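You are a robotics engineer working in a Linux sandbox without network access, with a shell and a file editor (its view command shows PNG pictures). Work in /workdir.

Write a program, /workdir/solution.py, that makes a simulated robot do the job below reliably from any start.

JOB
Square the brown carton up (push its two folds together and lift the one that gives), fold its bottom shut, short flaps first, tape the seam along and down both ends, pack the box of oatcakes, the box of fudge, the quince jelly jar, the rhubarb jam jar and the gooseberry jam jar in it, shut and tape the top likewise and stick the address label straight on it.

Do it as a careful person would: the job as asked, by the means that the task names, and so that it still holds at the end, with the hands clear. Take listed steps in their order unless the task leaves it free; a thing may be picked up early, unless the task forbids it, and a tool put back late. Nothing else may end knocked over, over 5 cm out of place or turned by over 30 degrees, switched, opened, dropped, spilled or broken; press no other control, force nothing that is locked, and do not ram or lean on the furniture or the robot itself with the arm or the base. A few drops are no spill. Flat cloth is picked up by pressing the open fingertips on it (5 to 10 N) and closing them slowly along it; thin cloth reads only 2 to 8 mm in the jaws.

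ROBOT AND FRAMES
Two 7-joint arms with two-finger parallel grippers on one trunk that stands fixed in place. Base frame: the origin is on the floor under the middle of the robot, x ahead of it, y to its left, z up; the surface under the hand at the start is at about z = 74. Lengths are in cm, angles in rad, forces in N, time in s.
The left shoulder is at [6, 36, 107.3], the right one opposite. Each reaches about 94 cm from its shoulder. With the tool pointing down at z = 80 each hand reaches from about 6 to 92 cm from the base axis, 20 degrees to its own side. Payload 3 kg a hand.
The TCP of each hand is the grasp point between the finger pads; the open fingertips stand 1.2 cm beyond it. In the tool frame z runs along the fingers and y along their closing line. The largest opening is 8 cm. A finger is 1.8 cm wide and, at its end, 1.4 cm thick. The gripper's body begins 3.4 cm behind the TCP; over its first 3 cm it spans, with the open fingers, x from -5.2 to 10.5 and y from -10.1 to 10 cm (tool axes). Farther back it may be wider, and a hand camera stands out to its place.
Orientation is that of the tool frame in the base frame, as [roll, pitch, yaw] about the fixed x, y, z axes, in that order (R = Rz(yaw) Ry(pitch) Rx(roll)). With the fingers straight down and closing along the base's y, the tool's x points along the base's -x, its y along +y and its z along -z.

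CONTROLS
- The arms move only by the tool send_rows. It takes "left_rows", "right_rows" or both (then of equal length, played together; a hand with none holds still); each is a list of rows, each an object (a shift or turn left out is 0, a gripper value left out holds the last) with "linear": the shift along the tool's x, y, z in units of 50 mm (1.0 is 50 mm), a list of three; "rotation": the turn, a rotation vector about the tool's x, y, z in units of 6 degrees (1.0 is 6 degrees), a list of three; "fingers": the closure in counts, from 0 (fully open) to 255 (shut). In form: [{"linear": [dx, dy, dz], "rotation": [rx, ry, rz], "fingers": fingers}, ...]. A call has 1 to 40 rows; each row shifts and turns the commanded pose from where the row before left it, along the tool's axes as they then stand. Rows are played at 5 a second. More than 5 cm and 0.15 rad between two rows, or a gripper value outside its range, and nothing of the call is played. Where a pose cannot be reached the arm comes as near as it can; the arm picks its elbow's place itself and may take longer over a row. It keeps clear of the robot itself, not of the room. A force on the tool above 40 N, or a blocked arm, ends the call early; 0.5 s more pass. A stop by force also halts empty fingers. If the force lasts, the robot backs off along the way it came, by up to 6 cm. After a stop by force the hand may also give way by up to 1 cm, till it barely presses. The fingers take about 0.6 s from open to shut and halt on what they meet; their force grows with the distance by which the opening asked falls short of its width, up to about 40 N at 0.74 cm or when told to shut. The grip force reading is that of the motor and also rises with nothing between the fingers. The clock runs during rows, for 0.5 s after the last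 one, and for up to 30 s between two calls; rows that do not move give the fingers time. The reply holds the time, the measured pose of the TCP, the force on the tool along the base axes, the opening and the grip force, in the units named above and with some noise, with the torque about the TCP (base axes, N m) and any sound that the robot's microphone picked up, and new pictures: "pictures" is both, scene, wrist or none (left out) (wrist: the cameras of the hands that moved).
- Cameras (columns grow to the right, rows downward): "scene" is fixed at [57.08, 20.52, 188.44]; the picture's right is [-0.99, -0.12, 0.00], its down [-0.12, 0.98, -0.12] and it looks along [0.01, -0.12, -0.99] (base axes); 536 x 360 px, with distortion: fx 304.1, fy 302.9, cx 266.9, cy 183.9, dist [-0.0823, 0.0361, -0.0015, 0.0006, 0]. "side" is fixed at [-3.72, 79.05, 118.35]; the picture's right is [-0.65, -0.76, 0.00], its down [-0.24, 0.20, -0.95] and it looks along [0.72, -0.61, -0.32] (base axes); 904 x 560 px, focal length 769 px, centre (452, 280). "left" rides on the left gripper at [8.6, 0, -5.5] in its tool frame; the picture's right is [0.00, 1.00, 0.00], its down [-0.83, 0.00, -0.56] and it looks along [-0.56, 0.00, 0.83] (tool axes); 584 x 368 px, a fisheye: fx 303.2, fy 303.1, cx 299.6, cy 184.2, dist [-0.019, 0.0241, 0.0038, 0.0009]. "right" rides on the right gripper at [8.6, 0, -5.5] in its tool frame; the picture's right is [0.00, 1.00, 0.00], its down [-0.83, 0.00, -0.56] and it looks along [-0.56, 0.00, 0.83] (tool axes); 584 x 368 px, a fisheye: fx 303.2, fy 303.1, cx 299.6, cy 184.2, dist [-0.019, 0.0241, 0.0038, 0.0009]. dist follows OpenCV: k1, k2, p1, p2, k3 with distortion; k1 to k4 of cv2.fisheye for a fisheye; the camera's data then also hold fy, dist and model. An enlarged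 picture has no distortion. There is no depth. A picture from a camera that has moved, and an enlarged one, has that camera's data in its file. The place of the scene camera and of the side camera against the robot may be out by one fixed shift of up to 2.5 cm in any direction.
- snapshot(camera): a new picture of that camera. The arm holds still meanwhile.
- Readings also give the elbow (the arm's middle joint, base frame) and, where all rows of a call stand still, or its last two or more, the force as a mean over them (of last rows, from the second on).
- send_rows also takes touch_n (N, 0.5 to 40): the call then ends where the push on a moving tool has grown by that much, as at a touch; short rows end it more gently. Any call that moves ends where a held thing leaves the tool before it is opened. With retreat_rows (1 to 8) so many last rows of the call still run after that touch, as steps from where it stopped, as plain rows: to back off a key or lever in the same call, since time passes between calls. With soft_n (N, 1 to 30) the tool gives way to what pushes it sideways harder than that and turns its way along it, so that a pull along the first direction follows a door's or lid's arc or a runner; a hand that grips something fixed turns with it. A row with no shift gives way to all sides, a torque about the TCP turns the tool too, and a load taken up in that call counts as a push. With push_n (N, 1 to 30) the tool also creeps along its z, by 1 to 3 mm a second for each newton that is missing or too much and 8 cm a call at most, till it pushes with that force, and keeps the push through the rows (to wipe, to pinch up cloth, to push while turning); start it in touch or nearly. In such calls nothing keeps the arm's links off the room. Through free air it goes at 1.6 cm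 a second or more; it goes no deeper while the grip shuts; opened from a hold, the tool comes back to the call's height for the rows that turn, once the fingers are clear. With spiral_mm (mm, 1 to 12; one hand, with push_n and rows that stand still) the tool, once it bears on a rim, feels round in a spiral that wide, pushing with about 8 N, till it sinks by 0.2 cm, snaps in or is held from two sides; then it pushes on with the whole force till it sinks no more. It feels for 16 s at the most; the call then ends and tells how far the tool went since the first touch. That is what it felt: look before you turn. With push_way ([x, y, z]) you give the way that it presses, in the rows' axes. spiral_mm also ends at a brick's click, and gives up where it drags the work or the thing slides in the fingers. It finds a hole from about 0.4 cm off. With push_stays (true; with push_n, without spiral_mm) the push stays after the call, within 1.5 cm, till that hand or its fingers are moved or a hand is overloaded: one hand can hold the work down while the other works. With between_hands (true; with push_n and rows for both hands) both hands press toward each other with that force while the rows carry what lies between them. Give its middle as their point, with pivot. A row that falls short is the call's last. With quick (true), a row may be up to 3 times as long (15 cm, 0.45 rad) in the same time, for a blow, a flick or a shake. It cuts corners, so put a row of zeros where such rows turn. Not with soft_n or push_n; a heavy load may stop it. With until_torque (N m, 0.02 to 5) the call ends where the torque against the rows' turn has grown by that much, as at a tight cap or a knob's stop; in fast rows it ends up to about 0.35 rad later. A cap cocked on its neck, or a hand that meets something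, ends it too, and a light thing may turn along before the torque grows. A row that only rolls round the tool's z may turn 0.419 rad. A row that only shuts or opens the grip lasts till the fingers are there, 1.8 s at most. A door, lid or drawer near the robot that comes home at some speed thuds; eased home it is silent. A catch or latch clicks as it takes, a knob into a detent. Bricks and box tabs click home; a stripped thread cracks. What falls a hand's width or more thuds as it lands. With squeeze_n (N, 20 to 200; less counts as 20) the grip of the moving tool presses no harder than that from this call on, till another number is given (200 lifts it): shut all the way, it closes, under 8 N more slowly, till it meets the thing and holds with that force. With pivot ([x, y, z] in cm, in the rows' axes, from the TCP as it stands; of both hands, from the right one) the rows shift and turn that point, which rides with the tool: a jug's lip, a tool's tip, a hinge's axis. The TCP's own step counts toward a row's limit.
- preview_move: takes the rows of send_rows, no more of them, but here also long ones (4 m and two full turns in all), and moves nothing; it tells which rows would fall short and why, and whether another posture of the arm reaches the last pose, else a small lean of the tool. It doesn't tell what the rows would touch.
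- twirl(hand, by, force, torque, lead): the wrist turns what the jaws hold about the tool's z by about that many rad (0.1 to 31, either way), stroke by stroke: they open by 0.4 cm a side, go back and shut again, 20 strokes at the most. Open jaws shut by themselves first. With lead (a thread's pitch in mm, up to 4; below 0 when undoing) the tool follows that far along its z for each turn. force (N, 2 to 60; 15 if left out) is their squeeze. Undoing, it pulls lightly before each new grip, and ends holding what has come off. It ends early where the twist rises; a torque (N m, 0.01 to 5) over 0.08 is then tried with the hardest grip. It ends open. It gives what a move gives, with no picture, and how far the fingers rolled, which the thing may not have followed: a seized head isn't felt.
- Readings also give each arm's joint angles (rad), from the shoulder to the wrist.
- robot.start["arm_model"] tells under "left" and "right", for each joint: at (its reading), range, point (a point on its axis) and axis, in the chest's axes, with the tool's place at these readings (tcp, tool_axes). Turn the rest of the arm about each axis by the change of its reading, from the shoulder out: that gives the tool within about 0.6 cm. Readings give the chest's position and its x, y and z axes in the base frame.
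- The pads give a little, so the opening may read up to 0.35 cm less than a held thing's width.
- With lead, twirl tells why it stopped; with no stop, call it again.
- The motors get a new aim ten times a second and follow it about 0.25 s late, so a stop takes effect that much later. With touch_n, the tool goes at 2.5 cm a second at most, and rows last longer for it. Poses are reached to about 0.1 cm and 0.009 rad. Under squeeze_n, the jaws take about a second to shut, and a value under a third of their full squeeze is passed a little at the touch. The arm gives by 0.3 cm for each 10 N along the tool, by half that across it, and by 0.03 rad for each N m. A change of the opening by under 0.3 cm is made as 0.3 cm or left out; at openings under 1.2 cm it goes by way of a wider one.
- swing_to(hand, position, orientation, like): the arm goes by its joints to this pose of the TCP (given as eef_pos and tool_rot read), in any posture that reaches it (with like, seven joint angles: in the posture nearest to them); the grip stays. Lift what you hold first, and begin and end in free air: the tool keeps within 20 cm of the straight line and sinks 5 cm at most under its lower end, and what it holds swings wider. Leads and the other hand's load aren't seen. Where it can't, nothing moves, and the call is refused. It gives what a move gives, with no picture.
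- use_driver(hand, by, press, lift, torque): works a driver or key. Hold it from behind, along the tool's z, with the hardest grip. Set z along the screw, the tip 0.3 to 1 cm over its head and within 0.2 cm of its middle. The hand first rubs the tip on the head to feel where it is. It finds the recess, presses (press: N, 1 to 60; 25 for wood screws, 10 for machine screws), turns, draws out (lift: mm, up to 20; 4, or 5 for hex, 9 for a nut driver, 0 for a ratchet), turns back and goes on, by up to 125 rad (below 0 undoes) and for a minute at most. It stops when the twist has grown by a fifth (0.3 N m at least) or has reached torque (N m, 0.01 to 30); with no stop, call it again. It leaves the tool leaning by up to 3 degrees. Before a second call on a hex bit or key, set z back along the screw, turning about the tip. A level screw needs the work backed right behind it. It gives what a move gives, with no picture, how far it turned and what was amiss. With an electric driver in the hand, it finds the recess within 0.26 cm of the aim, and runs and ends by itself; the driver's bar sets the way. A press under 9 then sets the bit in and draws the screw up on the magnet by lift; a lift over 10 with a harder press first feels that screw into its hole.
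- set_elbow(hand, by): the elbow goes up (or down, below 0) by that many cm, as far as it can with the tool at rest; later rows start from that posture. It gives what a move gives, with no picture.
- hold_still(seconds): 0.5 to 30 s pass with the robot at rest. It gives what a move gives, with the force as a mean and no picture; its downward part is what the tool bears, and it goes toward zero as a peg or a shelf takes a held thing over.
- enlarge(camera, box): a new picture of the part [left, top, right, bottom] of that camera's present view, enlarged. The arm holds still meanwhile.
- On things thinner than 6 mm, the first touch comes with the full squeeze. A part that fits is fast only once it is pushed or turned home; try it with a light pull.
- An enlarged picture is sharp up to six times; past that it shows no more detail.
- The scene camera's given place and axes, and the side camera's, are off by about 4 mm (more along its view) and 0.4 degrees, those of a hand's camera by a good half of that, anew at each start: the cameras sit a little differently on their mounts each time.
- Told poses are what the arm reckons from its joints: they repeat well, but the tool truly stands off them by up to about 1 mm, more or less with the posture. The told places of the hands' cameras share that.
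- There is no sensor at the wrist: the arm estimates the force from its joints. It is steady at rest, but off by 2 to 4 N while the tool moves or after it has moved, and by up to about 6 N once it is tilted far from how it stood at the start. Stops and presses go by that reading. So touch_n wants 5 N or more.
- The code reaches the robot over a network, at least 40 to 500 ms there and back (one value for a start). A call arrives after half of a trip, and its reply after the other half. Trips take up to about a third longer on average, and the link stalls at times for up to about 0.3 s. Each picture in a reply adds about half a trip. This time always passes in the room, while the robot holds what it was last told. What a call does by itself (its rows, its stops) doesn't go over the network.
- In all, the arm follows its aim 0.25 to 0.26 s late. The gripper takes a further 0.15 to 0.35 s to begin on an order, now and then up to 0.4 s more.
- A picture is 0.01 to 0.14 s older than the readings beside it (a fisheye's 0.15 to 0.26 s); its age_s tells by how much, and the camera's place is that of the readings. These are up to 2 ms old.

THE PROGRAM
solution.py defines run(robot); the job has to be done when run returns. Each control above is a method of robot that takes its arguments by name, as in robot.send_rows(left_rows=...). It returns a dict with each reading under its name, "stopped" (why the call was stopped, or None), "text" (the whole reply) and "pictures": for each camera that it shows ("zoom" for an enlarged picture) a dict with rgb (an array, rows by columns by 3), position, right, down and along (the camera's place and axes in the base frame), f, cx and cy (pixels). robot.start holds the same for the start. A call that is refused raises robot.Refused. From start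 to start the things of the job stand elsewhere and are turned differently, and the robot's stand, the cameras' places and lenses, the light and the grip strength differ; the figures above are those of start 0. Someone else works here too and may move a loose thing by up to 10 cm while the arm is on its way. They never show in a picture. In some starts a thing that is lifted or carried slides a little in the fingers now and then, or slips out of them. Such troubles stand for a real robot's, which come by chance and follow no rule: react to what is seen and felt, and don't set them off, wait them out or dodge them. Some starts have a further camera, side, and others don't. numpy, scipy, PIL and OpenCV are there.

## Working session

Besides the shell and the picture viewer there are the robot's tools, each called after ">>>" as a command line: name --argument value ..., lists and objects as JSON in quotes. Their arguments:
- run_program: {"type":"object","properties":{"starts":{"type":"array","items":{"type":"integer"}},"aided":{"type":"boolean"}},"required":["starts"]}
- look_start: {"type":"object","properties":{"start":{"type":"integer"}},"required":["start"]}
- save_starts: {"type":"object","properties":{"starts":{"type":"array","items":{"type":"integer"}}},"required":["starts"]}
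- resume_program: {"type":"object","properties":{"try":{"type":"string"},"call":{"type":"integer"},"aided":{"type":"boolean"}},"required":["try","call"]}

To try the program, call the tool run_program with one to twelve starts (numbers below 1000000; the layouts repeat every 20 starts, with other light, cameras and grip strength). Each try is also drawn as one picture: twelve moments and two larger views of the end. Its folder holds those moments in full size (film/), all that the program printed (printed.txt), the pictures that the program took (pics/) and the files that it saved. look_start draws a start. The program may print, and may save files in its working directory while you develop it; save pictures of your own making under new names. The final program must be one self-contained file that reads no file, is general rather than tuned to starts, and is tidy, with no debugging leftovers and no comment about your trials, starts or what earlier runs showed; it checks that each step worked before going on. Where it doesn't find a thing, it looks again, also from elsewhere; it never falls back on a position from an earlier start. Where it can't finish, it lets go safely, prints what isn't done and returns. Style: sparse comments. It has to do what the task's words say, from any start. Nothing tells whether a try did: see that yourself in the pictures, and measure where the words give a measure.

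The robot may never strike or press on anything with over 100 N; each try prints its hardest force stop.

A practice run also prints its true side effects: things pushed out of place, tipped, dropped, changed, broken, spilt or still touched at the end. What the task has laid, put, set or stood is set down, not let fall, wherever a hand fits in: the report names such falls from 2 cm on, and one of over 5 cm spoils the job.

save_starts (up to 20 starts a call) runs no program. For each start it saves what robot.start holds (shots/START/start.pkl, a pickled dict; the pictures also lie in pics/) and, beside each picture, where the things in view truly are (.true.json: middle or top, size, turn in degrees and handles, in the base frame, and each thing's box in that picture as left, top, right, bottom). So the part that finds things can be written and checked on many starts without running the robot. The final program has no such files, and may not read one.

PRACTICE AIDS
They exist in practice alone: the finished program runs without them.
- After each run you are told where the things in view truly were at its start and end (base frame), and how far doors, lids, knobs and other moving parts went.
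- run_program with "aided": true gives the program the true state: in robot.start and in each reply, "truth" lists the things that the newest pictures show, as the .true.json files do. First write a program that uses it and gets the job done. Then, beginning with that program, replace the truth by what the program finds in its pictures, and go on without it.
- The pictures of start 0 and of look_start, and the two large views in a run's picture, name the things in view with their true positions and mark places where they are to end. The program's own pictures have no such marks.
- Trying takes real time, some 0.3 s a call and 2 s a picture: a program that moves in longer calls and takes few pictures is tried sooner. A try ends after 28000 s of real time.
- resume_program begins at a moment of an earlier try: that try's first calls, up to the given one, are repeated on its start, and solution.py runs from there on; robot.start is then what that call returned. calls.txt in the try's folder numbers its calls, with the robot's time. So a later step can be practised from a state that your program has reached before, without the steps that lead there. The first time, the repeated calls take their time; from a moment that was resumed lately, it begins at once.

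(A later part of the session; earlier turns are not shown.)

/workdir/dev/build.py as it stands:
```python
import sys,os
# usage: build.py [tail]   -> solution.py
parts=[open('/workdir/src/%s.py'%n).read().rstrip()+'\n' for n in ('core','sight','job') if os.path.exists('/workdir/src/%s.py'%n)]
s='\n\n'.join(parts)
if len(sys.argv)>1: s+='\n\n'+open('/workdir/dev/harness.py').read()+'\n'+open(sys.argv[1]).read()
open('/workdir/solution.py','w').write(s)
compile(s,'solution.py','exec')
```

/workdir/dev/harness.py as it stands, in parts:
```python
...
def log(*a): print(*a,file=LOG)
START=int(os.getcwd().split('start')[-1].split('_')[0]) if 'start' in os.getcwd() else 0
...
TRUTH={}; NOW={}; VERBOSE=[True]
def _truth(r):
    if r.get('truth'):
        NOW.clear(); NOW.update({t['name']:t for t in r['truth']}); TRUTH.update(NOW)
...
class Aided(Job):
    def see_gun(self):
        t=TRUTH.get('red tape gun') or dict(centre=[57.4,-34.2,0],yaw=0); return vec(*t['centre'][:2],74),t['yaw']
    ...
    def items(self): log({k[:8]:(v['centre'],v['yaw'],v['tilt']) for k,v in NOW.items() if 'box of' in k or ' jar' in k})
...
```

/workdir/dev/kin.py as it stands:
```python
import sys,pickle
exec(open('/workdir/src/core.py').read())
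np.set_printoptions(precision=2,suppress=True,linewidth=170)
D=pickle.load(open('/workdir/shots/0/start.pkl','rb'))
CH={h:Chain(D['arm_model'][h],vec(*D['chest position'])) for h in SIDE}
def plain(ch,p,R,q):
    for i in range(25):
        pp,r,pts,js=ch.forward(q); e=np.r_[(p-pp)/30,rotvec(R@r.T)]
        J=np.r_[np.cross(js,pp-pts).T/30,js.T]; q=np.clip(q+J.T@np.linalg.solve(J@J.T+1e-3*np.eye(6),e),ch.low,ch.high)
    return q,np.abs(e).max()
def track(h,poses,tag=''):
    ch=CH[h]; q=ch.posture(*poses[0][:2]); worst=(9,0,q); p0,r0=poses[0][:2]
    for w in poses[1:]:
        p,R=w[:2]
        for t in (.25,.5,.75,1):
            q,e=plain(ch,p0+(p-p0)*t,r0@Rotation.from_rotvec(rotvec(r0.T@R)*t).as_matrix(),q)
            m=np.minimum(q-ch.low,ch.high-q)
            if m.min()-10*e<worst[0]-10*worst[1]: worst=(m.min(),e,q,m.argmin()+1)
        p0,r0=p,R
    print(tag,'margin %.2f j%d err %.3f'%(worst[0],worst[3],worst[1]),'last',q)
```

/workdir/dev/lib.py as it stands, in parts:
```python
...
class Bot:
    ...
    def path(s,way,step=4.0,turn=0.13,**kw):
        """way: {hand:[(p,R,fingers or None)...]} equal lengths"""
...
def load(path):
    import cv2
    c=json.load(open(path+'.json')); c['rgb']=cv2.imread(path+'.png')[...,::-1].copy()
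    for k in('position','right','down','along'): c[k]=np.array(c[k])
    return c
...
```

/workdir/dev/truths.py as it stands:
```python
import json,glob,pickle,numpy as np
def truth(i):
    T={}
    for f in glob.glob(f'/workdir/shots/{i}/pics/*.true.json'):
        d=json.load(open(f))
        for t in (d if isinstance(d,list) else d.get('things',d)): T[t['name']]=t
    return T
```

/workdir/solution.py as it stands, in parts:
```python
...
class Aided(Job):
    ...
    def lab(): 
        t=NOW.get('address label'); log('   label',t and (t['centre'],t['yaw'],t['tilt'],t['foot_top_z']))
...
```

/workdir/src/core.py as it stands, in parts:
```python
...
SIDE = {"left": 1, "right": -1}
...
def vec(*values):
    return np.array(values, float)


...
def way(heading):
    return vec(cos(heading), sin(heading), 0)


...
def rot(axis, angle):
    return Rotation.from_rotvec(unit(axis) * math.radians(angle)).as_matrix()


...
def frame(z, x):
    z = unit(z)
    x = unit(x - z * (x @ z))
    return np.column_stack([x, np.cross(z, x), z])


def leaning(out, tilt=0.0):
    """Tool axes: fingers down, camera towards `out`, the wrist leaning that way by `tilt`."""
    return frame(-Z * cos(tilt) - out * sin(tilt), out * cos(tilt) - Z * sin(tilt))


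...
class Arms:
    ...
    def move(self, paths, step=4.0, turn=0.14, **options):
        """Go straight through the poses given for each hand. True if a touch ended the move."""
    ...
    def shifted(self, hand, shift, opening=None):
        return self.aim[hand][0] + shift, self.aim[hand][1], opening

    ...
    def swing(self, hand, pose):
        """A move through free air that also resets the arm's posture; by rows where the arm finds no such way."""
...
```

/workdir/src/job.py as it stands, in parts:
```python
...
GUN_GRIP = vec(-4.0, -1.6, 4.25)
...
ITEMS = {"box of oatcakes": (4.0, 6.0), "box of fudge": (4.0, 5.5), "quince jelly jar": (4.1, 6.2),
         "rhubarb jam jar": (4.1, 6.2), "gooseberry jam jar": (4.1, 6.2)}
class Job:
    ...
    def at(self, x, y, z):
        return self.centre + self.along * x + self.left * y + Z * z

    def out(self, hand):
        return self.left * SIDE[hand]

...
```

View /tmp/m.png

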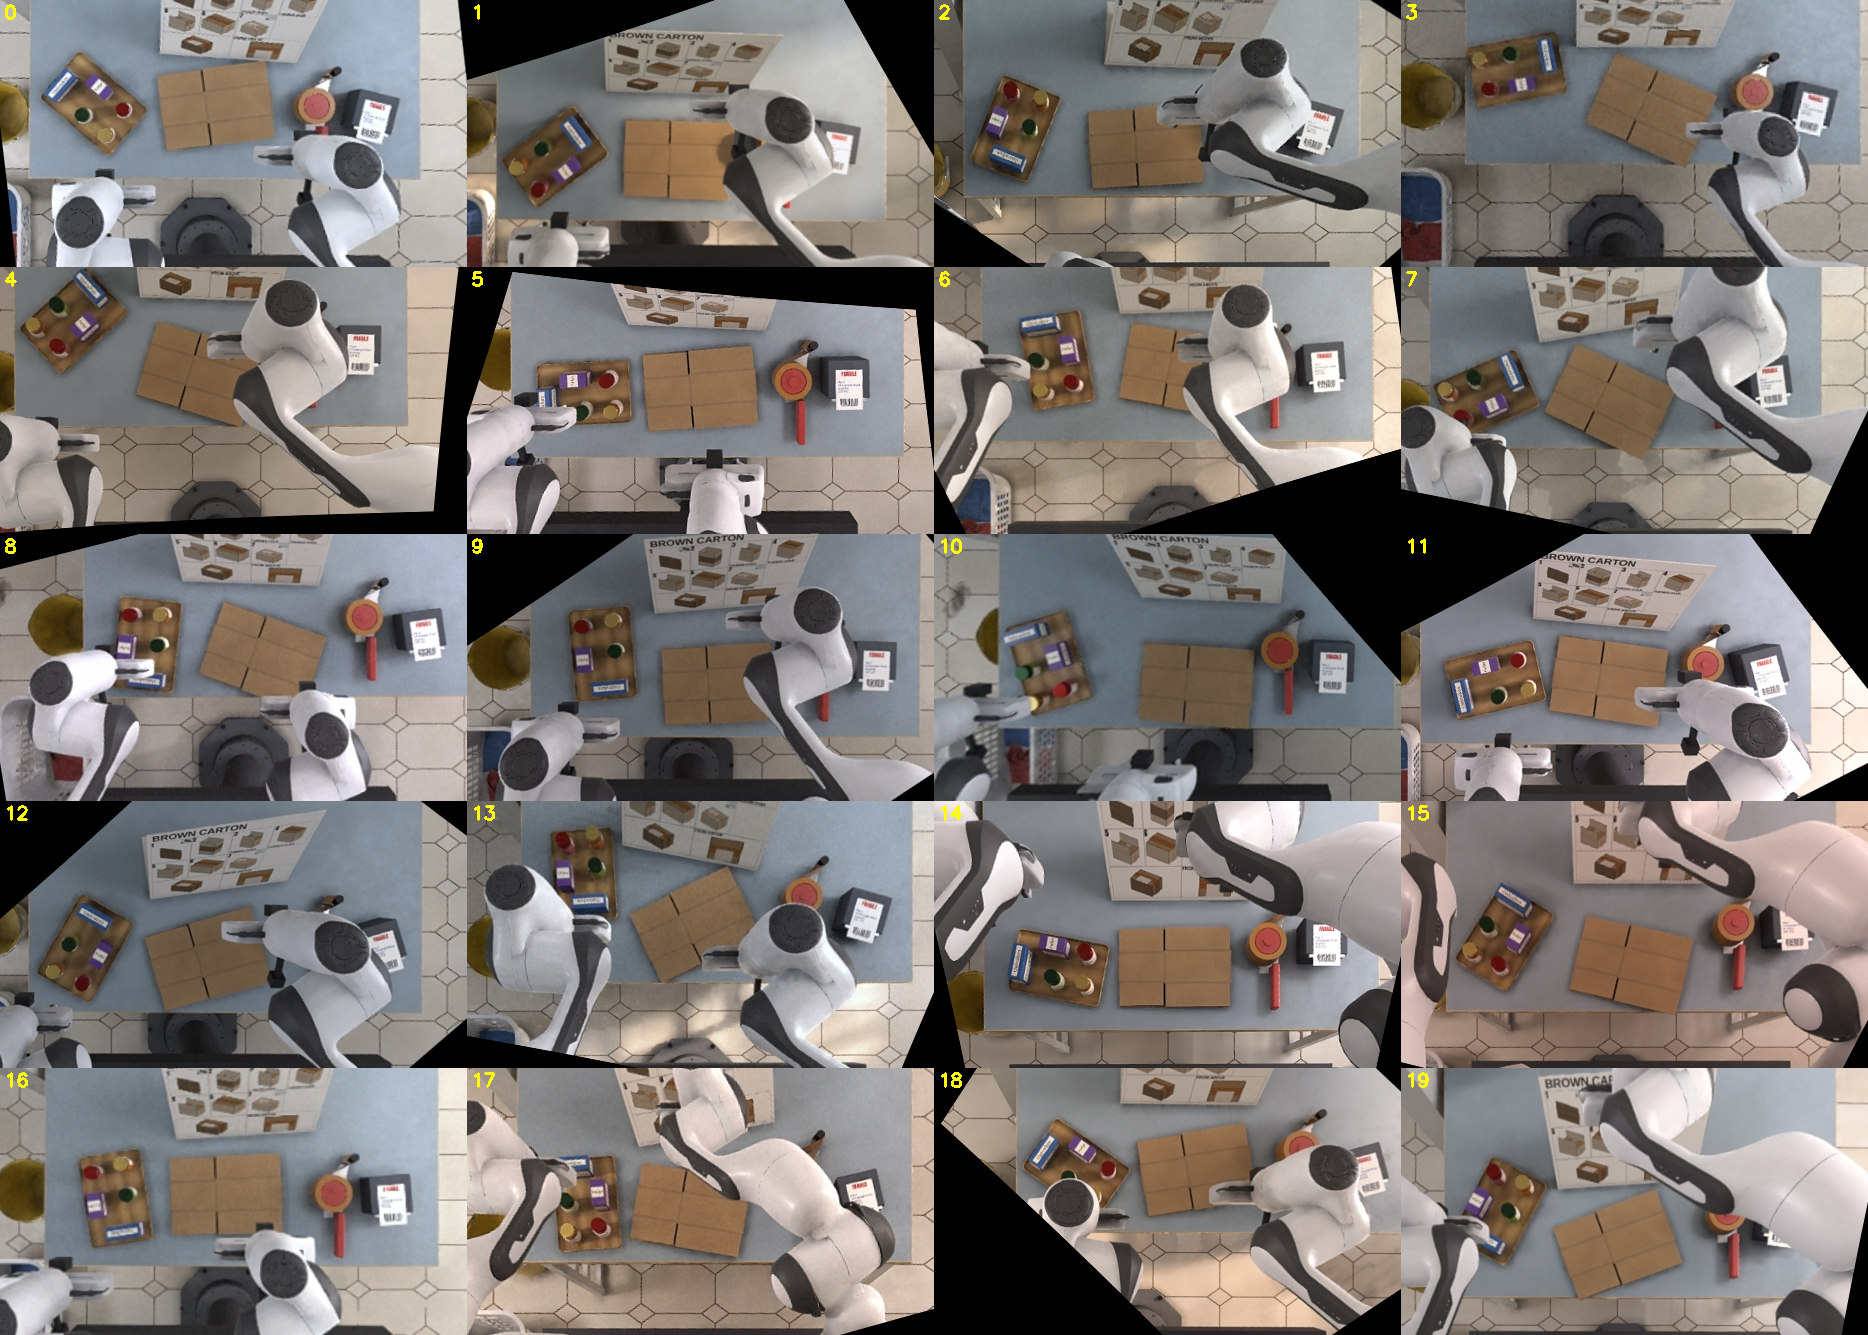

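```bash
cd /workdir; cat > /tmp/k.py <<'E'
exec(open('/workdir/dev/kin.py').read())
for cx in (36,40,44,50,60,68):
  for cy,yaw in ((2,-90),(2,-70),(2,-110),(8,-90),(-5,-90)):
    ex=way(yaw); ey=way(yaw+90); C=vec(cx,cy,74)
    P=lambda s,t,z: C+ex*s+ey*t+Z*z
    R=frame(ey,ex)
    ps=[(P(4,-12,32),rot(ex,-35)@R),(P(1.5,-14.5,22),R),(P(1.5,-14.5,14.5),R),(P(1.5,-9.3,14.5),R),(P(1.5,-9.3,20),R)]
    M=P(0.8,0,7.35); off=R.T@(P(1.5,-9.3,14.5)-M)
    ps+=[(M+Z*7+rot(ex,-a)@R@off,rot(ex,-a)@R) for a in (15,30,45,60,75,90)]
    track('right',ps,'%d %d %d'%(cx,cy,yaw))
E
python3 /tmp/k.py
python3 - <<'E'
import sys; sys.path.insert(0,'/workdir/dev')
from truths import truth
for i in range(20):
    T=truth(i); g=lambda n:(T[n]['centre'][:2],T[n]['yaw']) if n in T else None
    print(i,g('brown carton'),g('preserves tray'),g('red tape gun'),g('address label'),sum(k in T for k in('box of oatcakes','box of fudge','quince jelly jar','rhubarb jam jar','gooseberry jam jar')))
E
```

```text
36 2 -90 margin 0.27 j4 err 0.000 last [ 1.1   0.04 -0.33  2.28  0.02  0.82 -0.81]
36 2 -70 margin 0.00 j4 err 0.011 last [ 1.08  0.1  -0.28  2.21  0.04  0.84 -1.14]
36 2 -110 margin 0.55 j4 err 0.000 last [ 1.04 -0.02 -0.29  2.36 -0.01  0.8  -0.46]
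36 8 -90 margin 0.45 j4 err 0.000 last [ 0.93  0.16 -0.08  2.12  0.02  0.86 -0.73]
36 -5 -90 margin 0.05 j4 err 0.000 last [ 1.42 -0.12 -0.75  2.43 -0.11  0.8  -0.82]
40 2 -90 margin 0.28 j4 err 0.000 last [ 0.94  0.12 -0.22  2.18  0.04  0.85 -0.87]
40 2 -70 margin 0.03 j4 err 0.000 last [ 0.83  0.17 -0.07  2.11  0.02  0.86 -1.17]
40 2 -110 margin 0.60 j4 err 0.000 last [ 0.92  0.06 -0.22  2.26  0.02  0.83 -0.53]
40 8 -90 margin 0.46 j4 err 0.000 last [ 0.8   0.23 -0.    2.02  0.    0.89 -0.77]
40 -5 -90 margin 0.07 j4 err 0.000 last [ 1.21  0.   -0.59  2.33  0.    0.81 -0.95]
44 2 -90 margin 0.31 j4 err 0.000 last [ 0.77  0.2  -0.09  2.06  0.02  0.88 -0.91]
44 2 -70 margin 0.08 j4 err 0.000 last [ 0.64  0.25  0.08  2.   -0.02  0.9  -1.19]
44 2 -110 margin 0.62 j4 err 0.000 last [ 0.79  0.15 -0.14  2.14  0.03  0.85 -0.58]
44 8 -90 margin 0.48 j4 err 0.000 last [ 0.68  0.31  0.08  1.9  -0.03  0.93 -0.8 ]
44 -5 -90 margin 0.10 j4 err 0.000 last [ 0.94  0.1  -0.36  2.21  0.05  0.84 -1.03]
50 2 -90 margin 0.37 j4 err 0.000 last [ 0.53  0.34  0.1   1.87 -0.04  0.94 -0.92]
50 2 -70 margin 0.15 j4 err 0.000 last [ 0.55  0.38  0.12  1.8  -0.05  0.96 -1.23]
50 2 -110 margin 0.67 j4 err 0.000 last [ 0.6   0.28 -0.    1.96  0.    0.91 -0.62]
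50 8 -90 margin 0.54 j4 err 0.000 last [ 0.52  0.45  0.2   1.7  -0.1   1.   -0.81]
50 -5 -90 margin 0.19 j4 err 0.000 last [ 0.56  0.23 -0.04  2.02  0.01  0.89 -1.05]
60 2 -90 margin 0.53 j4 err 0.000 last [ 0.29  0.62  0.33  1.45 -0.21  1.1  -0.92]
60 2 -70 margin 0.16 j5 err 0.000 last [ 0.43  0.66  0.19  1.37 -0.13  1.13 -1.29]
60 2 -110 margin 0.80 j4 err 0.000 last [ 0.35  0.54  0.2   1.57 -0.12  1.05 -0.64]
60 8 -90 margin 0.69 j4 err 0.000 last [ 0.37  0.75  0.35  1.24 -0.26  1.19 -0.84]
60 -5 -90 margin 0.36 j4 err 0.000 last [ 0.21  0.5   0.28  1.63 -0.16  1.03 -1.03]
68 2 -90 margin 0.56 j5 err 0.000 last [ 0.29  0.95  0.4   0.89 -0.33  1.35 -0.97]
68 2 -70 margin 0.00 j5 err 0.006 last [ 0.38  1.07  0.36  0.67 -0.31  1.44 -1.32]
68 2 -110 margin 0.90 j2 err 0.000 last [ 0.27  0.83  0.32  1.1  -0.25  1.25 -0.65]
68 8 -90 margin 0.38 j4 err 0.063 last [ 0.52  1.16  0.11  0.49 -0.11  1.5  -1.  ]
68 -5 -90 margin 0.44 j5 err 0.000 last [ 0.15  0.79  0.38  1.19 -0.29  1.22 -1.04]
0 ([63.1, 11.4], -83.0) None ([60.2, -25.6], 0.0) ([59.2, -40.1], -104.0) 5
1 ([45.9, 12.6], -91.0) ([46.3, 43.8], -143.0) None ([49.3, -38.8], -99.0) 5
2 ([50.9, 13.8], -86.0) None None ([53.1, -40.1], -107.0) 5
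3 ([66.2, 1.9], -114.0) None ([64.9, -35.1], 0.0) ([62.1, -49.6], -103.0) 5
4 ([64.7, 17.0], -107.0) None ([67.2, -21.0], 2.0) ([66.6, -35.5], -91.0) 5
5 ([57.3, 6.0], -85.0) ([56.5, 34.3], 3.0) None ([59.2, -43.7], -89.0) 5
6 ([64.8, 3.3], -100.0) ([66.5, 33.8], -81.0) ([60.6, -30.4], 0.0) ([61.3, -45.9], -86.0) 5
7 None ([57.7, 44.5], -156.0) None ([58.3, -39.0], -83.0) 5
8 ([61.8, -1.6], -110.0) ([63.0, 27.3], 84.0) None ([64.4, -55.3], -82.0) 5
9 ([47.7, 1.3], -87.0) ([57.3, 29.7], 95.0) None ([52.8, -50.6], -92.0) 5
10 ([50.5, -1.3], -94.0) ([56.4, 36.4], -73.0) None ([55.2, -48.4], -92.0) 5
11 ([52.3, 15.9], -98.0) ([51.5, 43.8], 13.0) None ([53.1, -35.6], -75.0) 5
12 ([46.3, 13.9], -74.0) ([51.4, 44.5], -119.0) None ([51.2, -42.0], -73.0) 5
13 ([56.1, 9.7], -65.0) ([74.6, 37.4], 93.0) None ([58.2, -44.8], -106.0) 5
14 ([45.4, 5.7], -90.0) ([45.4, 33.8], -11.0) ([47.5, -29.3], 0.0) ([48.9, -44.3], -90.0) 5
15 ([47.3, 6.9], -103.0) ([54.1, 38.9], -122.0) ([53.0, -30.9], -3.0) ([53.6, -46.0], -87.0) 5
16 ([58.1, 8.5], -88.0) ([57.2, 35.0], 99.0) None ([55.8, -45.7], -86.0) 5
17 ([53.5, 10.9], -100.0) None None ([52.2, -46.8], -77.0) 5
18 ([64.6, -1.6], -81.0) ([66.1, 28.5], -35.0) None ([63.0, -56.2], -74.0) 5
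19 ([40.1, 10.4], -70.0) ([52.8, 40.0], 62.0) None ([46.2, -43.5], -97.0) 5
```

```bash
cd /workdir; python3 - <<'E'
import pickle
for i in range(20):
    d=pickle.load(open(f'shots/{i}/start.pkl','rb')); print(i,d['left_eef_pos'],d['right_eef_pos'],d['left_tool_rot'][2],d['right_tool_rot'][2],list(d['pictures']))
print({k:(v if k!='rgb' else v.shape) for k,v in d['pictures']['left'].items()})
E
```

```text
0 [43.49, 31.91, 108.1] [51.52, -9.09, 105.39] -3.14 -3.141 ['scene', 'right', 'left', 'side']
1 [36.95, 36.43, 104.32] [64.03, -1.0, 102.37] -3.142 3.141 ['scene', 'right', 'left', 'side']
2 [22.66, 74.55, 101.03] [48.45, 2.69, 101.85] 3.142 -3.141 ['scene', 'right', 'left', 'side']
3 [30.38, 70.25, 106.16] [58.64, -17.35, 101.41] -3.142 -3.142 ['scene', 'right', 'left', 'side']
4 [41.27, 42.34, 105.72] [60.03, -0.05, 108.02] 3.139 -3.142 ['scene', 'right', 'left', 'side']
5 [58.8, 35.62, 98.23] [48.25, -5.1, 103.41] -3.141 -3.142 ['scene', 'right', 'left', 'side']
6 [54.63, 37.03, 106.27] [58.54, -13.79, 105.38] 3.142 -3.141 ['scene', 'right', 'left', 'side']
7 [38.76, 42.98, 98.94] [59.05, -4.25, 107.91] -3.14 -3.14 ['scene', 'right', 'left', 'side']
8 [59.31, 27.01, 99.91] [51.15, -17.24, 101.73] -3.141 -3.142 ['scene', 'right', 'left', 'side']
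9 [43.15, 29.4, 105.84] [65.22, -13.11, 103.62] -3.14 -3.141 ['scene', 'right', 'left', 'side']
10 [52.3, 32.46, 98.91] [40.74, -5.44, 105.8] 3.141 3.141 ['scene', 'right', 'left', 'side']
11 [39.25, 37.54, 101.56] [53.54, 0.69, 107.56] 3.141 -3.141 ['scene', 'right', 'left', 'side']
12 [40.7, 53.43, 99.71] [60.35, 2.22, 107.21] 3.142 3.142 ['scene', 'right', 'left', 'side']
13 [46.84, 33.37, 107.28] [40.78, -5.07, 108.33] -3.142 3.141 ['scene', 'right', 'left', 'side']
14 [47.75, 33.76, 109.11] [57.31, -11.33, 103.55] 3.142 3.141 ['scene', 'right', 'left', 'side']
15 [44.78, 49.71, 107.78] [66.79, -2.98, 100.54] -3.142 -3.142 ['scene', 'right', 'left', 'side']
16 [41.32, 35.27, 106.1] [48.19, -5.61, 103.57] -3.142 -3.142 ['scene', 'right', 'left', 'side']
17 [45.37, 34.83, 107.47] [60.2, -3.22, 102.19] 3.142 3.142 ['scene', 'right', 'left', 'side']
18 [46.35, 26.82, 105.93] [51.96, -11.15, 104.68] 3.14 3.141 ['scene', 'right', 'left', 'side']
19 [35.46, 41.79, 104.53] [57.82, 1.81, 108.56] 3.141 -3.142 ['scene', 'right', 'left', 'side']
{'position': array([ 26.9 ,  41.69, 110.  ]), 'right': array([-6.0e-04,  1.0e+00, -1.1e-03]), 'down': array([0.8269, 0.0011, 0.5624]), 'along': array([ 5.624e-01, -5.000e-04, -8.269e-01]), 'f': 303.2, 'cx': 299.6, 'cy': 184.2, 'fy': 303.1, 'dist': array([-0.019 ,  0.0241,  0.0038,  0.0009]), 'model': 'fisheye', 'age_s': 0.157, 'rgb': (368, 584, 3)}
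```

```bash
cd /workdir; cat >> dev/harness.py <<'E'
SHOTS=[]
def keep(tag,cam,r,**extra):
    _truth(r); pic=dict(r['pictures'][cam if cam in r['pictures'] else 'zoom']); pic['rgb']=cv2.imencode('.png',pic['rgb'])[1]
    pickle.dump(dict(tag=tag,cam=cam,pic=pic,now=dict(NOW),all=dict(TRUTH),**extra),open('shot_%03d_%s_%s.pkl'%(len(SHOTS),tag,cam),'wb')); SHOTS.append(tag)
E
cat > /tmp/t.py <<'E'
def trial(robot):
    VERBOSE[0]=False
    j=Aided(robot,robot.start['arm_model']); a=j.arms
    def snap(tag,*cs):
        for c in cs: keep(tag,c,robot.snapshot(camera=c))
    a.move({h:[a.shifted(h,Z*8-X*2)] for h in SIDE})
    for h in ('right','left'): a.swing(h,(vec(40,24*SIDE[h],118),leaning(-X,-10)))
    snap('survey','left','right')
    t=TRUTH['brown carton']; j.heading=t['yaw']+90; j.centre=vec(*t['centre'][:2],0)-j.left*7
    a.move({h:[(j.at(-4,14*SIDE[h],108),leaning(j.out(h),-10),None)] for h in SIDE})
    a.move({h:[(j.at(0,11*SIDE[h],96),leaning(j.out(h),-12),None)] for h in SIDE})
    snap('flat','left','right')
    a.move({h:[a.shifted(h,Z*8)] for h in SIDE})
    g,hd=j.see_gun(); lab=TRUTH['address label']
    tr=np.mean([TRUTH[n]['centre'] for n in ITEMS],0)
    a.move({'left':[(tr*vec(1,1,0)+Z*102,leaning(way(150)),None)],'right':[(g+rot(Z,hd)@GUN_GRIP+Z*24,leaning(-way(hd)),None)]})
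    snap('near','left','right')
    it=vec(*TRUTH[list(ITEMS)[START%5]]['centre'])
    a.move({'left':[(it*vec(1,1,0)+Z*94,leaning(way(110)),None)],'right':[(vec(*lab['centre'])+Z*20,leaning(way(lab['yaw'])),None)]})
    snap('close','left','right')
    log('t',a.state['time_s'])
E
python3 dev/build.py /tmp/t.py
```

```text
(no output)
```

>>> run_program --starts '[20,21,22,23,24,27,31,33,34,35,38,39]' --aided true

```text
start 20: the program ran to its end; ended at 19 s after 16 calls; force stops 0; side effects: none; picture: runs/054_start20/film.png
truly, at the start (base frame, cm): brown carton middle [63.1, 11.4, 74.2], turned -83.0 degrees; box of oatcakes middle [69.7, 50.8, 77.4], turned -41.0 degrees; brown carton inside top [58.9, 10.9, 81.3], turned -83.0 degrees; box of fudge middle [69.3, 39.6, 77.1], turned -41.0 degrees; quince jelly jar middle [55.1, 37.6, 77.5], turned -41.0 degrees; rhubarb jam jar middle [62.6, 32.5, 77.5], turned -41.0 degrees; gooseberry jam jar middle [61.0, 44.4, 77.5], turned -41.0 degrees; address label middle [59.2, -40.1, 81.5], turned -104.0 degrees; brown carton back bottom flap middle [56.6, -3.5, 75.1], turned to 0.0 degrees (shut 90.0, open 0.0); brown carton right bottom flap middle [57.4, -6.5, 74.4], turned to -0.0 degrees (shut 90.0, open 0.0); brown carton back wall middle [64.9, -2.4, 75.1], turned to 178.0 degrees (shut 90.0, open 0.0); brown carton right wall middle [65.3, -5.5, 74.4], turned to 2.0 degrees (shut 90.0, open 0.0); red tape gun middle [60.2, -25.6, 76.9], turned 0.0 degrees; brown carton right top flap middle [73.2, -4.4, 74.4], turned to -0.0 degrees (shut 90.0, open 0.0); brown carton back top flap middle [73.2, -1.4, 75.1], turned to 0.0 degrees (shut 90.0, open 0.0); brown carton front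 bottom flap middle [54.8, 10.3, 74.2], turned to 0.0 degrees (shut 90.0, open 0.0)
truly, at the end (base frame, cm): brown carton middle [63.1, 11.4, 74.2], turned -83.0 degrees; box of oatcakes middle [69.7, 50.8, 77.4], turned -41.0 degrees; brown carton inside top [58.9, 10.9, 81.3], turned -83.0 degrees; box of fudge middle [69.3, 39.6, 77.1], turned -41.0 degrees; quince jelly jar middle [55.1, 37.6, 77.5], turned -41.0 degrees; rhubarb jam jar middle [62.6, 32.5, 77.5], turned -41.0 degrees; gooseberry jam jar middle [61.0, 44.4, 77.5], turned -41.0 degrees; address label middle [59.2, -40.1, 81.5], turned -104.0 degrees; preserves tray middle [64.7, 41.9, 74.5], turned -41.0 degrees; label feeder middle [61.7, -40.7, 77.7], turned -104.0 degrees; red tape gun middle [60.2, -25.6, 76.9], turned 0.0 degrees; brown carton left top flap middle [70.6, 15.5, 74.8], turned to 0.0 degrees (shut 90.0, open 0.0); brown carton left wall middle [62.7, 14.4, 74.8], turned to 2.0 degrees (shut 90.0, open 0.0); brown carton front top flap middle [71.4, 12.5, 74.2], turned to 0.0 degrees (shut 90.0, open 0.0); brown carton right bottom flap middle [57.4, -6.5, 74.4], turned to -0.0 degrees (shut 90.0, open 0.0); brown carton right wall middle [65.3, -5.5, 74.4], turned to 2.0 degrees (shut 90.0, open 0.0)
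truly, parts that move: brown carton back bottom flap turns from 90 (shut) to 0 (open) degrees: 0 at the start, 0 to 0 on the way, 0 at the end; brown carton right bottom flap turns from 90 (shut) to 0 (open) degrees: -0 at the start, -0 to -0 on the way, -0 at the end; brown carton back wall turns from 90 (shut) to 0 (open) degrees: 178 at the start, 178 to 178 on the way, 178 at the end; brown carton right wall turns from 90 (shut) to 0 (open) degrees: 2 at the start, 2 to 2 on the way, 2 at the end; brown carton right top flap turns from 90 (shut) to 0 (open) degrees: -0 at the start, -0 to -0 on the way, -0 at the end; brown carton back top flap turns from 90 (shut) to 0 (open) degrees: 0 at the start, 0 to 0 on the way, 0 at the end; brown carton front bottom flap turns from 90 (shut) to 0 (open) degrees: 0 at the start, 0 to 0 on the way, 0 at the end; brown carton left wall turns from 90 (shut) to 0 (open) degrees: 2 at the start, 2 to 2 on the way, 2 at the end

start 21: the program ran to its end; ended at 18 s after 16 calls; force stops 0; side effects: none; picture: runs/054_start21/film.png
truly, at the start (base frame, cm): brown carton middle [45.9, 12.6, 74.2], turned -91.0 degrees; box of oatcakes middle [54.0, 37.0, 77.4], turned -143.0 degrees; brown carton inside top [41.7, 12.7, 81.3], turned -91.0 degrees; box of fudge middle [43.1, 39.8, 77.1], turned -143.0 degrees; quince jelly jar middle [44.2, 54.1, 77.5], turned -143.0 degrees; rhubarb jam jar middle [37.6, 47.9, 77.5], turned -143.0 degrees; gooseberry jam jar middle [49.6, 46.9, 77.5], turned -143.0 degrees; address label middle [49.3, -38.8, 81.5], turned -99.0 degrees; carton leaflet middle [75.7, 7.0, 87.3], turned -91.0 degrees; brown carton back top flap middle [53.9, -1.6, 75.1],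 turned to 0.0 degrees (shut 90.0, open 0.0); preserves tray middle [46.3, 43.8, 74.5], turned -143.0 degrees; brown carton back wall middle [45.5, -1.4, 75.1], turned to 178.0 degrees (shut 90.0, open 0.0); brown carton front top flap middle [54.2, 12.4, 74.2], turned to 0.0 degrees (shut 90.0, open 0.0); brown carton left top flap middle [53.9, 15.4, 74.8], turned to 0.0 degrees (shut 90.0, open 0.0); brown carton left wall middle [45.9, 15.6, 74.8], turned to 2.0 degrees (shut 90.0, open 0.0); brown carton back bottom flap middle [37.1, -1.1, 75.1], turned to 0.0 degrees (shut 90.0, open 0.0)
truly, at the end (base frame, cm): brown carton middle [45.9, 12.6, 74.2], turned -91.0 degrees; box of oatcakes middle [54.0, 37.0, 77.4], turned -143.0 degrees; brown carton inside top [41.7, 12.7, 81.3], turned -91.0 degrees; box of fudge middle [43.1, 39.8, 77.1], turned -143.0 degrees; quince jelly jar middle [44.2, 54.1, 77.5], turned -143.0 degrees; rhubarb jam jar middle [37.6, 47.9, 77.5], turned -143.0 degrees; gooseberry jam jar middle [49.6, 46.9, 77.5], turned -143.0 degrees; address label middle [49.3, -38.8, 81.5], turned -99.0 degrees; preserves tray middle [46.3, 43.8, 74.5], turned -143.0 degrees; label feeder middle [51.9, -39.2, 77.7], turned -99.0 degrees; red tape gun middle [47.5, -24.3, 76.9], turned 0.0 degrees; brown carton left wall middle [45.9, 15.6, 74.8], turned to 2.0 degrees (shut 90.0, open 0.0); brown carton left bottom flap middle [38.0, 15.8, 74.8], turned to 0.0 degrees (shut 90.0, open 0.0); brown carton left top flap middle [53.9, 15.4, 74.8], turned to 0.0 degrees (shut 90.0, open 0.0); brown carton front bottom flap middle [37.5, 12.8, 74.2], turned to 0.0 degrees (shut 90.0, open 0.0); brown carton front top flap middle [54.2, 12.4, 74.2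], turned to 0.0 degrees (shut 90.0, open 0.0)
truly, parts that move: brown carton back top flap turns from 90 (shut) to 0 (open) degrees: 0 at the start, 0 to 0 on the way, 0 at the end; brown carton back wall turns from 90 (shut) to 0 (open) degrees: 178 at the start, 178 to 178 on the way, 178 at the end; brown carton front top flap turns from 90 (shut) to 0 (open) degrees: 0 at the start, 0 to 0 on the way, 0 at the end; brown carton left top flap turns from 90 (shut) to 0 (open) degrees: 0 at the start, 0 to 0 on the way, 0 at the end; brown carton left wall turns from 90 (shut) to 0 (open) degrees: 2 at the start, 2 to 2 on the way, 2 at the end; brown carton back bottom flap turns from 90 (shut) to 0 (open) degrees: 0 at the start, 0 to 0 on the way, 0 at the end; brown carton left bottom flap turns from 90 (shut) to 0 (open) degrees: 0 at the start, 0 to 0 on the way, 0 at the end; brown carton front bottom flap turns from 90 (shut) to 0 (open) degrees: 0 at the start, 0 to 0 on the way, 0 at the end

start 22: the program ran to its end; ended at 21 s after 16 calls; force stops 0; side effects: none; picture: runs/054_start22/film.png
truly, at the start (base frame, cm): brown carton middle [50.9, 13.8, 74.2], turned -86.0 degrees; box of oatcakes middle [46.9, 48.2, 77.4], turned 68.0 degrees; brown carton inside top [46.7, 13.5, 81.3], turned -86.0 degrees; box of fudge middle [57.7, 51.3, 77.1], turned 68.0 degrees; quince jelly jar middle [64.0, 38.5, 77.5], turned 68.0 degrees; rhubarb jam jar middle [66.5, 47.2, 77.5], turned 68.0 degrees; gooseberry jam jar middle [55.7, 41.9, 77.5], turned 68.0 degrees; address label middle [53.1, -40.1, 81.5], turned -107.0 degrees; carton leaflet middle [85.0, -2.4, 87.3], turned -93.0 degrees; brown carton back top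 flap middle [60.1, 0.3, 75.1], turned to 0.0 degrees (shut 90.0, open 0.0); brown carton back wall middle [51.7, -0.2, 75.1], turned to 178.0 degrees (shut 90.0, open 0.0); brown carton front top flap middle [59.3, 14.3, 74.2], turned to 0.0 degrees (shut 90.0, open 0.0); brown carton left top flap middle [58.7, 17.3, 74.8], turned to 0.0 degrees (shut 90.0, open 0.0); red tape gun middle [55.6, -24.9, 76.9], turned 1.0 degrees; brown carton back bottom flap middle [43.4, -0.7, 75.1], turned to 0.0 degrees (shut 90.0, open 0.0); preserves tray middle [56.9, 46.3, 74.5], turned 68.0 degrees
truly, at the end (base frame, cm): brown carton middle [50.9, 13.8, 74.2], turned -86.0 degrees; box of oatcakes middle [46.9, 48.2, 77.4], turned 68.0 degrees; brown carton inside top [46.7, 13.5, 81.3], turned -86.0 degrees; box of fudge middle [57.7, 51.3, 77.1], turned 68.0 degrees; quince jelly jar middle [64.0, 38.5, 77.5], turned 68.0 degrees; rhubarb jam jar middle [66.5, 47.2, 77.5], turned 68.0 degrees; gooseberry jam jar middle [55.7, 41.9, 77.5], turned 68.0 degrees; address label middle [53.1, -40.1, 81.5], turned -107.0 degrees; preserves tray middle [56.9, 46.3, 74.5], turned 68.0 degrees; label feeder middle [55.6, -40.9, 77.7], turned -107.0 degrees; brown carton left top flap middle [58.7, 17.3, 74.8], turned to 0.0 degrees (shut 90.0, open 0.0); red tape gun middle [55.6, -24.9, 76.9], turned 1.0 degrees; brown carton front top flap middle [59.3, 14.3, 74.2], turned to 0.0 degrees (shut 90.0, open 0.0); brown carton left wall middle [50.7, 16.8, 74.8], turned to 2.0 degrees (shut 90.0, open 0.0); brown carton left bottom flap middle [42.7, 16.3, 74.8], turned to 0.0 degrees (shut 90.0, open 0.0); brown carton front bottom flap middle [42.5, 13.3, 74.2], turned to 0.0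 degrees (shut 90.0, open 0.0)
truly, parts that move: brown carton back top flap turns from 90 (shut) to 0 (open) degrees: 0 at the start, 0 to 0 on the way, 0 at the end; brown carton back wall turns from 90 (shut) to 0 (open) degrees: 178 at the start, 178 to 178 on the way, 178 at the end; brown carton front top flap turns from 90 (shut) to 0 (open) degrees: 0 at the start, 0 to 0 on the way, 0 at the end; brown carton left top flap turns from 90 (shut) to 0 (open) degrees: 0 at the start, 0 to 0 on the way, 0 at the end; brown carton back bottom flap turns from 90 (shut) to 0 (open) degrees: 0 at the start, 0 to 0 on the way, 0 at the end; brown carton right bottom flap turns from 90 (shut) to 0 (open) degrees: -0 at the start, -0 to -0 on the way, -0 at the end; brown carton left bottom flap turns from 90 (shut) to 0 (open) degrees: 0 at the start, 0 to 0 on the way, 0 at the end; brown carton left wall turns from 90 (shut) to 0 (open) degrees: 2 at the start, 2 to 2 on the way, 2 at the end

start 23: the program ran to its end; ended at 21 s after 16 calls; force stops 0; side effects: none; picture: runs/054_start23/film.png
truly, at the start (base frame, cm): brown carton middle [66.2, 1.9, 74.2], turned -114.0 degrees; box of oatcakes middle [79.1, 26.8, 77.4], turned -170.0 degrees; brown carton inside top [62.3, 3.6, 81.3], turned -114.0 degrees; box of fudge middle [70.6, 34.2, 77.1], turned -170.0 degrees; quince jelly jar middle [78.0, 46.5, 77.5], turned -170.0 degrees; rhubarb jam jar middle [69.3, 43.8, 77.5], turned -170.0 degrees; gooseberry jam jar middle [79.6, 37.6, 77.5], turned -169.0 degrees; address label middle [62.1, -49.6, 81.5], turned -103.0 degrees; brown carton back top flap middle [68.2, -14.2, 75.1], turned to 0.0 degrees (shut 90.0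, open 0.0); brown carton back wall middle [60.5, -10.9, 75.1], turned to 178.0 degrees (shut 90.0, open 0.0); brown carton back bottom flap middle [52.8, -7.5, 75.1], turned to 0.0 degrees (shut 90.0, open 0.0); brown carton right bottom flap middle [52.0, -10.4, 74.4], turned to -0.0 degrees (shut 90.0, open 0.0); red tape gun middle [64.9, -35.1, 76.9], turned 0.0 degrees; brown carton front top flap middle [73.8, -1.4, 74.2], turned to 0.0 degrees (shut 90.0, open 0.0); brown carton left top flap middle [74.7, 1.5, 74.8], turned to 0.0 degrees (shut 90.0, open 0.0); brown carton left wall middle [67.4, 4.7, 74.8], turned to 2.0 degrees (shut 90.0, open 0.0)
truly, at the end (base frame, cm): brown carton middle [66.2, 1.9, 74.2], turned -114.0 degrees; box of oatcakes middle [79.1, 26.8, 77.4], turned -170.0 degrees; brown carton inside top [62.3, 3.6, 81.3], turned -114.0 degrees; box of fudge middle [70.6, 34.2, 77.1], turned -170.0 degrees; quince jelly jar middle [78.0, 46.5, 77.5], turned -170.0 degrees; rhubarb jam jar middle [69.3, 43.8, 77.5], turned -170.0 degrees; gooseberry jam jar middle [79.6, 37.6, 77.5], turned -169.0 degrees; address label middle [62.1, -49.6, 81.5], turned -103.0 degrees; preserves tray middle [75.3, 36.3, 74.5], turned -170.0 degrees; label feeder middle [64.6, -50.2, 77.7], turned -103.0 degrees; red tape gun middle [64.9, -35.1, 76.9], turned 0.0 degrees; brown carton left bottom flap middle [60.0, 7.9, 74.8], turned to 0.0 degrees (shut 90.0, open 0.0); brown carton right top flap middle [66.6, -16.8, 74.4], turned to -0.0 degrees (shut 90.0, open 0.0); brown carton left wall middle [67.4, 4.7, 74.8], turned to 2.0 degrees (shut 90.0, open 0.0); brown carton back top flap middle [68.2, -14.2, 75.1], turned to 0.0 degrees (shut 90.0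, open 0.0); brown carton front bottom flap middle [58.5, 5.3, 74.2], turned to 0.0 degrees (shut 90.0, open 0.0)
truly, parts that move: brown carton back top flap turns from 90 (shut) to 0 (open) degrees: 0 at the start, 0 to 0 on the way, 0 at the end; brown carton back wall turns from 90 (shut) to 0 (open) degrees: 178 at the start, 178 to 178 on the way, 178 at the end; brown carton back bottom flap turns from 90 (shut) to 0 (open) degrees: 0 at the start, 0 to 0 on the way, 0 at the end; brown carton right bottom flap turns from 90 (shut) to 0 (open) degrees: -0 at the start, -0 to -0 on the way, -0 at the end; brown carton front top flap turns from 90 (shut) to 0 (open) degrees: 0 at the start, 0 to 0 on the way, 0 at the end; brown carton left top flap turns from 90 (shut) to 0 (open) degrees: 0 at the start, 0 to 0 on the way, 0 at the end; brown carton left wall turns from 90 (shut) to 0 (open) degrees: 2 at the start, 2 to 2 on the way, 2 at the end; brown carton left bottom flap turns from 90 (shut) to 0 (open) degrees: 0 at the start, 0 to 0 on the way, 0 at the end

start 24: the program ran to its end; ended at 22 s after 16 calls; force stops 0; side effects: none; picture: runs/054_start24/film.png
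truly, at the start (base frame, cm): brown carton middle [64.7, 17.0, 74.2], turned -107.0 degrees; box of oatcakes middle [87.2, 42.6, 77.4], turned -138.0 degrees; brown carton inside top [60.6, 18.2, 81.3], turned -107.0 degrees; box of fudge middle [76.1, 44.3, 77.1], turned -138.0 degrees; quince jelly jar middle [75.9, 58.6, 77.5], turned -138.0 degrees; rhubarb jam jar middle [69.9, 51.8, 77.5], turned -138.0 degrees; gooseberry jam jar middle [82.0, 52.0, 77.5], turned -138.0 degrees; address label middle [66.6, -35.5, 81.5], turned -91.0 degrees; brown carton back top flap middle [68.6, 1.2, 75.1], turned to 0.0 degrees (shut 90.0, open 0.0); brown carton back wall middle [60.6, 3.6, 75.1], turned to 178.0 degrees (shut 90.0, open 0.0); brown carton back bottom flap middle [52.6, 6.0, 75.1], turned to 0.0 degrees (shut 90.0, open 0.0); brown carton right bottom flap middle [52.1, 3.1, 74.4], turned to -0.0 degrees (shut 90.0, open 0.0); brown carton front top flap middle [72.7, 14.5, 74.2], turned to 0.0 degrees (shut 90.0, open 0.0); red tape gun middle [67.2, -21.0, 76.9], turned 2.0 degrees; brown carton left top flap middle [73.2, 17.5, 74.8], turned to 0.0 degrees (shut 90.0, open 0.0); brown carton left wall middle [65.5, 19.9, 74.8], turned to 2.0 degrees (shut 90.0, open 0.0)
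truly, at the end (base frame, cm): brown carton middle [64.7, 17.0, 74.2], turned -107.0 degrees; box of oatcakes middle [87.2, 42.6, 77.4], turned -138.0 degrees; brown carton inside top [60.6, 18.2, 81.3], turned -107.0 degrees; box of fudge middle [76.1, 44.3, 77.1], turned -138.0 degrees; quince jelly jar middle [75.9, 58.6, 77.5], turned -138.0 degrees; rhubarb jam jar middle [69.9, 51.8, 77.5], turned -138.0 degrees; gooseberry jam jar middle [82.0, 52.0, 77.5], turned -138.0 degrees; address label middle [66.6, -35.5, 81.5], turned -91.0 degrees; preserves tray middle [79.0, 48.6, 74.5], turned -138.0 degrees; label feeder middle [69.2, -35.6, 77.7], turned -91.0 degrees; red tape gun middle [67.2, -21.0, 76.9], turned 2.0 degrees; brown carton left top flap middle [73.2, 17.5, 74.8], turned to 0.0 degrees (shut 90.0, open 0.0); brown carton left wall middle [65.5, 19.9, 74.8], turned to 2.0 degrees (shut 90.0, open 0.0); brown carton left bottom flap middle [57.9, 22.2, 74.8], turned to 0.0 degrees (shut 90.0, open 0.0); brown carton right top flap middle [67.4, -1.6, 74.4], turned to -0.0 degrees (shut 90.0, open 0.0); brown carton front top flap middle [72.7, 14.5, 74.2], turned to 0.0 degrees (shut 90.0, open 0.0)
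truly, parts that move: brown carton back top flap turns from 90 (shut) to 0 (open) degrees: 0 at the start, 0 to 0 on the way, 0 at the end; brown carton back wall turns from 90 (shut) to 0 (open) degrees: 178 at the start, 178 to 178 on the way, 178 at the end; brown carton back bottom flap turns from 90 (shut) to 0 (open) degrees: 0 at the start, 0 to 0 on the way, 0 at the end; brown carton right bottom flap turns from 90 (shut) to 0 (open) degrees: -0 at the start, -0 to -0 on the way, -0 at the end; brown carton front top flap turns from 90 (shut) to 0 (open) degrees: 0 at the start, 0 to 0 on the way, 0 at the end; brown carton left top flap turns from 90 (shut) to 0 (open) degrees: 0 at the start, 0 to 0 on the way, 0 at the end; brown carton left wall turns from 90 (shut) to 0 (open) degrees: 2 at the start, 2 to 2 on the way, 2 at the end; brown carton left bottom flap turns from 90 (shut) to 0 (open) degrees: 0 at the start, 0 to 0 on the way, 0 at the end

start 27: the program ran to its end; ended at 24 s after 16 calls; force stops 0; side effects: none; picture: runs/054_start27/film.png
truly, at the start (base frame, cm): brown carton middle [58.8, 12.9, 74.2], turned -116.0 degrees; box of oatcakes middle [63.5, 36.1, 77.4], turned -156.0 degrees; brown carton inside top [55.1, 14.8, 81.3], turned -116.0 degrees; box of fudge middle [53.6, 41.4, 77.1], turned -156.0 degrees; quince jelly jar middle [58.0, 55.0, 77.5], turned -156.0 degrees; rhubarb jam jar middle [50.2, 50.5, 77.5], turned -156.0 degrees; gooseberry jam jar middle [61.6, 46.8, 77.5], turned -156.0 degrees; address label middle [58.3, -39.0, 81.5], turned -83.0 degrees; brown carton back wall middle [52.8, 0.3, 75.1], turned to 178.0 degrees (shut 90.0, open 0.0); brown carton back top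 flap middle [60.3, -3.3, 75.1], turned to 0.0 degrees (shut 90.0, open 0.0); brown carton right wall middle [51.5, -2.4, 74.4], turned to 2.0 degrees (shut 90.0, open 0.0); brown carton right top flap middle [58.7, -5.9, 74.4], turned to -0.0 degrees (shut 90.0, open 0.0); brown carton back bottom flap middle [45.2, 4.0, 75.1], turned to 0.0 degrees (shut 90.0, open 0.0); brown carton front top flap middle [66.4, 9.3, 74.2], turned to 0.0 degrees (shut 90.0, open 0.0); brown carton left wall middle [60.2, 15.6, 74.8], turned to 2.0 degrees (shut 90.0, open 0.0); brown carton left top flap middle [67.4, 12.2, 74.8], turned to 0.0 degrees (shut 90.0, open 0.0)
truly, at the end (base frame, cm): brown carton middle [58.8, 12.9, 74.2], turned -116.0 degrees; box of oatcakes middle [63.5, 36.1, 77.4], turned -156.0 degrees; brown carton inside top [55.1, 14.8, 81.3], turned -116.0 degrees; box of fudge middle [53.6, 41.4, 77.1], turned -156.0 degrees; quince jelly jar middle [58.0, 55.0, 77.5], turned -156.0 degrees; rhubarb jam jar middle [50.2, 50.5, 77.5], turned -156.0 degrees; gooseberry jam jar middle [61.6, 46.8, 77.5], turned -156.0 degrees; address label middle [58.3, -39.0, 81.5], turned -83.0 degrees; preserves tray middle [57.7, 44.5, 74.5], turned -156.0 degrees; label feeder middle [60.9, -38.7, 77.7], turned -83.0 degrees; red tape gun middle [62.5, -24.3, 76.9], turned 0.0 degrees; brown carton left bottom flap middle [53.0, 19.1, 74.8], turned to 0.0 degrees (shut 90.0, open 0.0); brown carton right top flap middle [58.7, -5.9, 74.4], turned to -0.0 degrees (shut 90.0, open 0.0); brown carton front bottom flap middle [51.3, 16.6, 74.2], turned to 0.0 degrees (shut 90.0, open 0.0); brown carton left wall middle [60.2, 15.6, 74.8], turned to 2.0 degrees (shut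 90.0, open 0.0); brown carton back top flap middle [60.3, -3.3, 75.1], turned to 0.0 degrees (shut 90.0, open 0.0)
truly, parts that move: brown carton back wall turns from 90 (shut) to 0 (open) degrees: 178 at the start, 178 to 178 on the way, 178 at the end; brown carton back top flap turns from 90 (shut) to 0 (open) degrees: 0 at the start, 0 to 0 on the way, 0 at the end; brown carton right wall turns from 90 (shut) to 0 (open) degrees: 2 at the start, 2 to 2 on the way, 2 at the end; brown carton right top flap turns from 90 (shut) to 0 (open) degrees: -0 at the start, -0 to -0 on the way, -0 at the end; brown carton back bottom flap turns from 90 (shut) to 0 (open) degrees: 0 at the start, 0 to 0 on the way, 0 at the end; brown carton front top flap turns from 90 (shut) to 0 (open) degrees: 0 at the start, 0 to 0 on the way, 0 at the end; brown carton left wall turns from 90 (shut) to 0 (open) degrees: 2 at the start, 2 to 2 on the way, 2 at the end; brown carton left top flap turns from 90 (shut) to 0 (open) degrees: 0 at the start, 0 to 0 on the way, 0 at the end

start 31: the program ran to its end; ended at 19 s after 16 calls; force stops 0; side effects: none; picture: runs/054_start31/film.png
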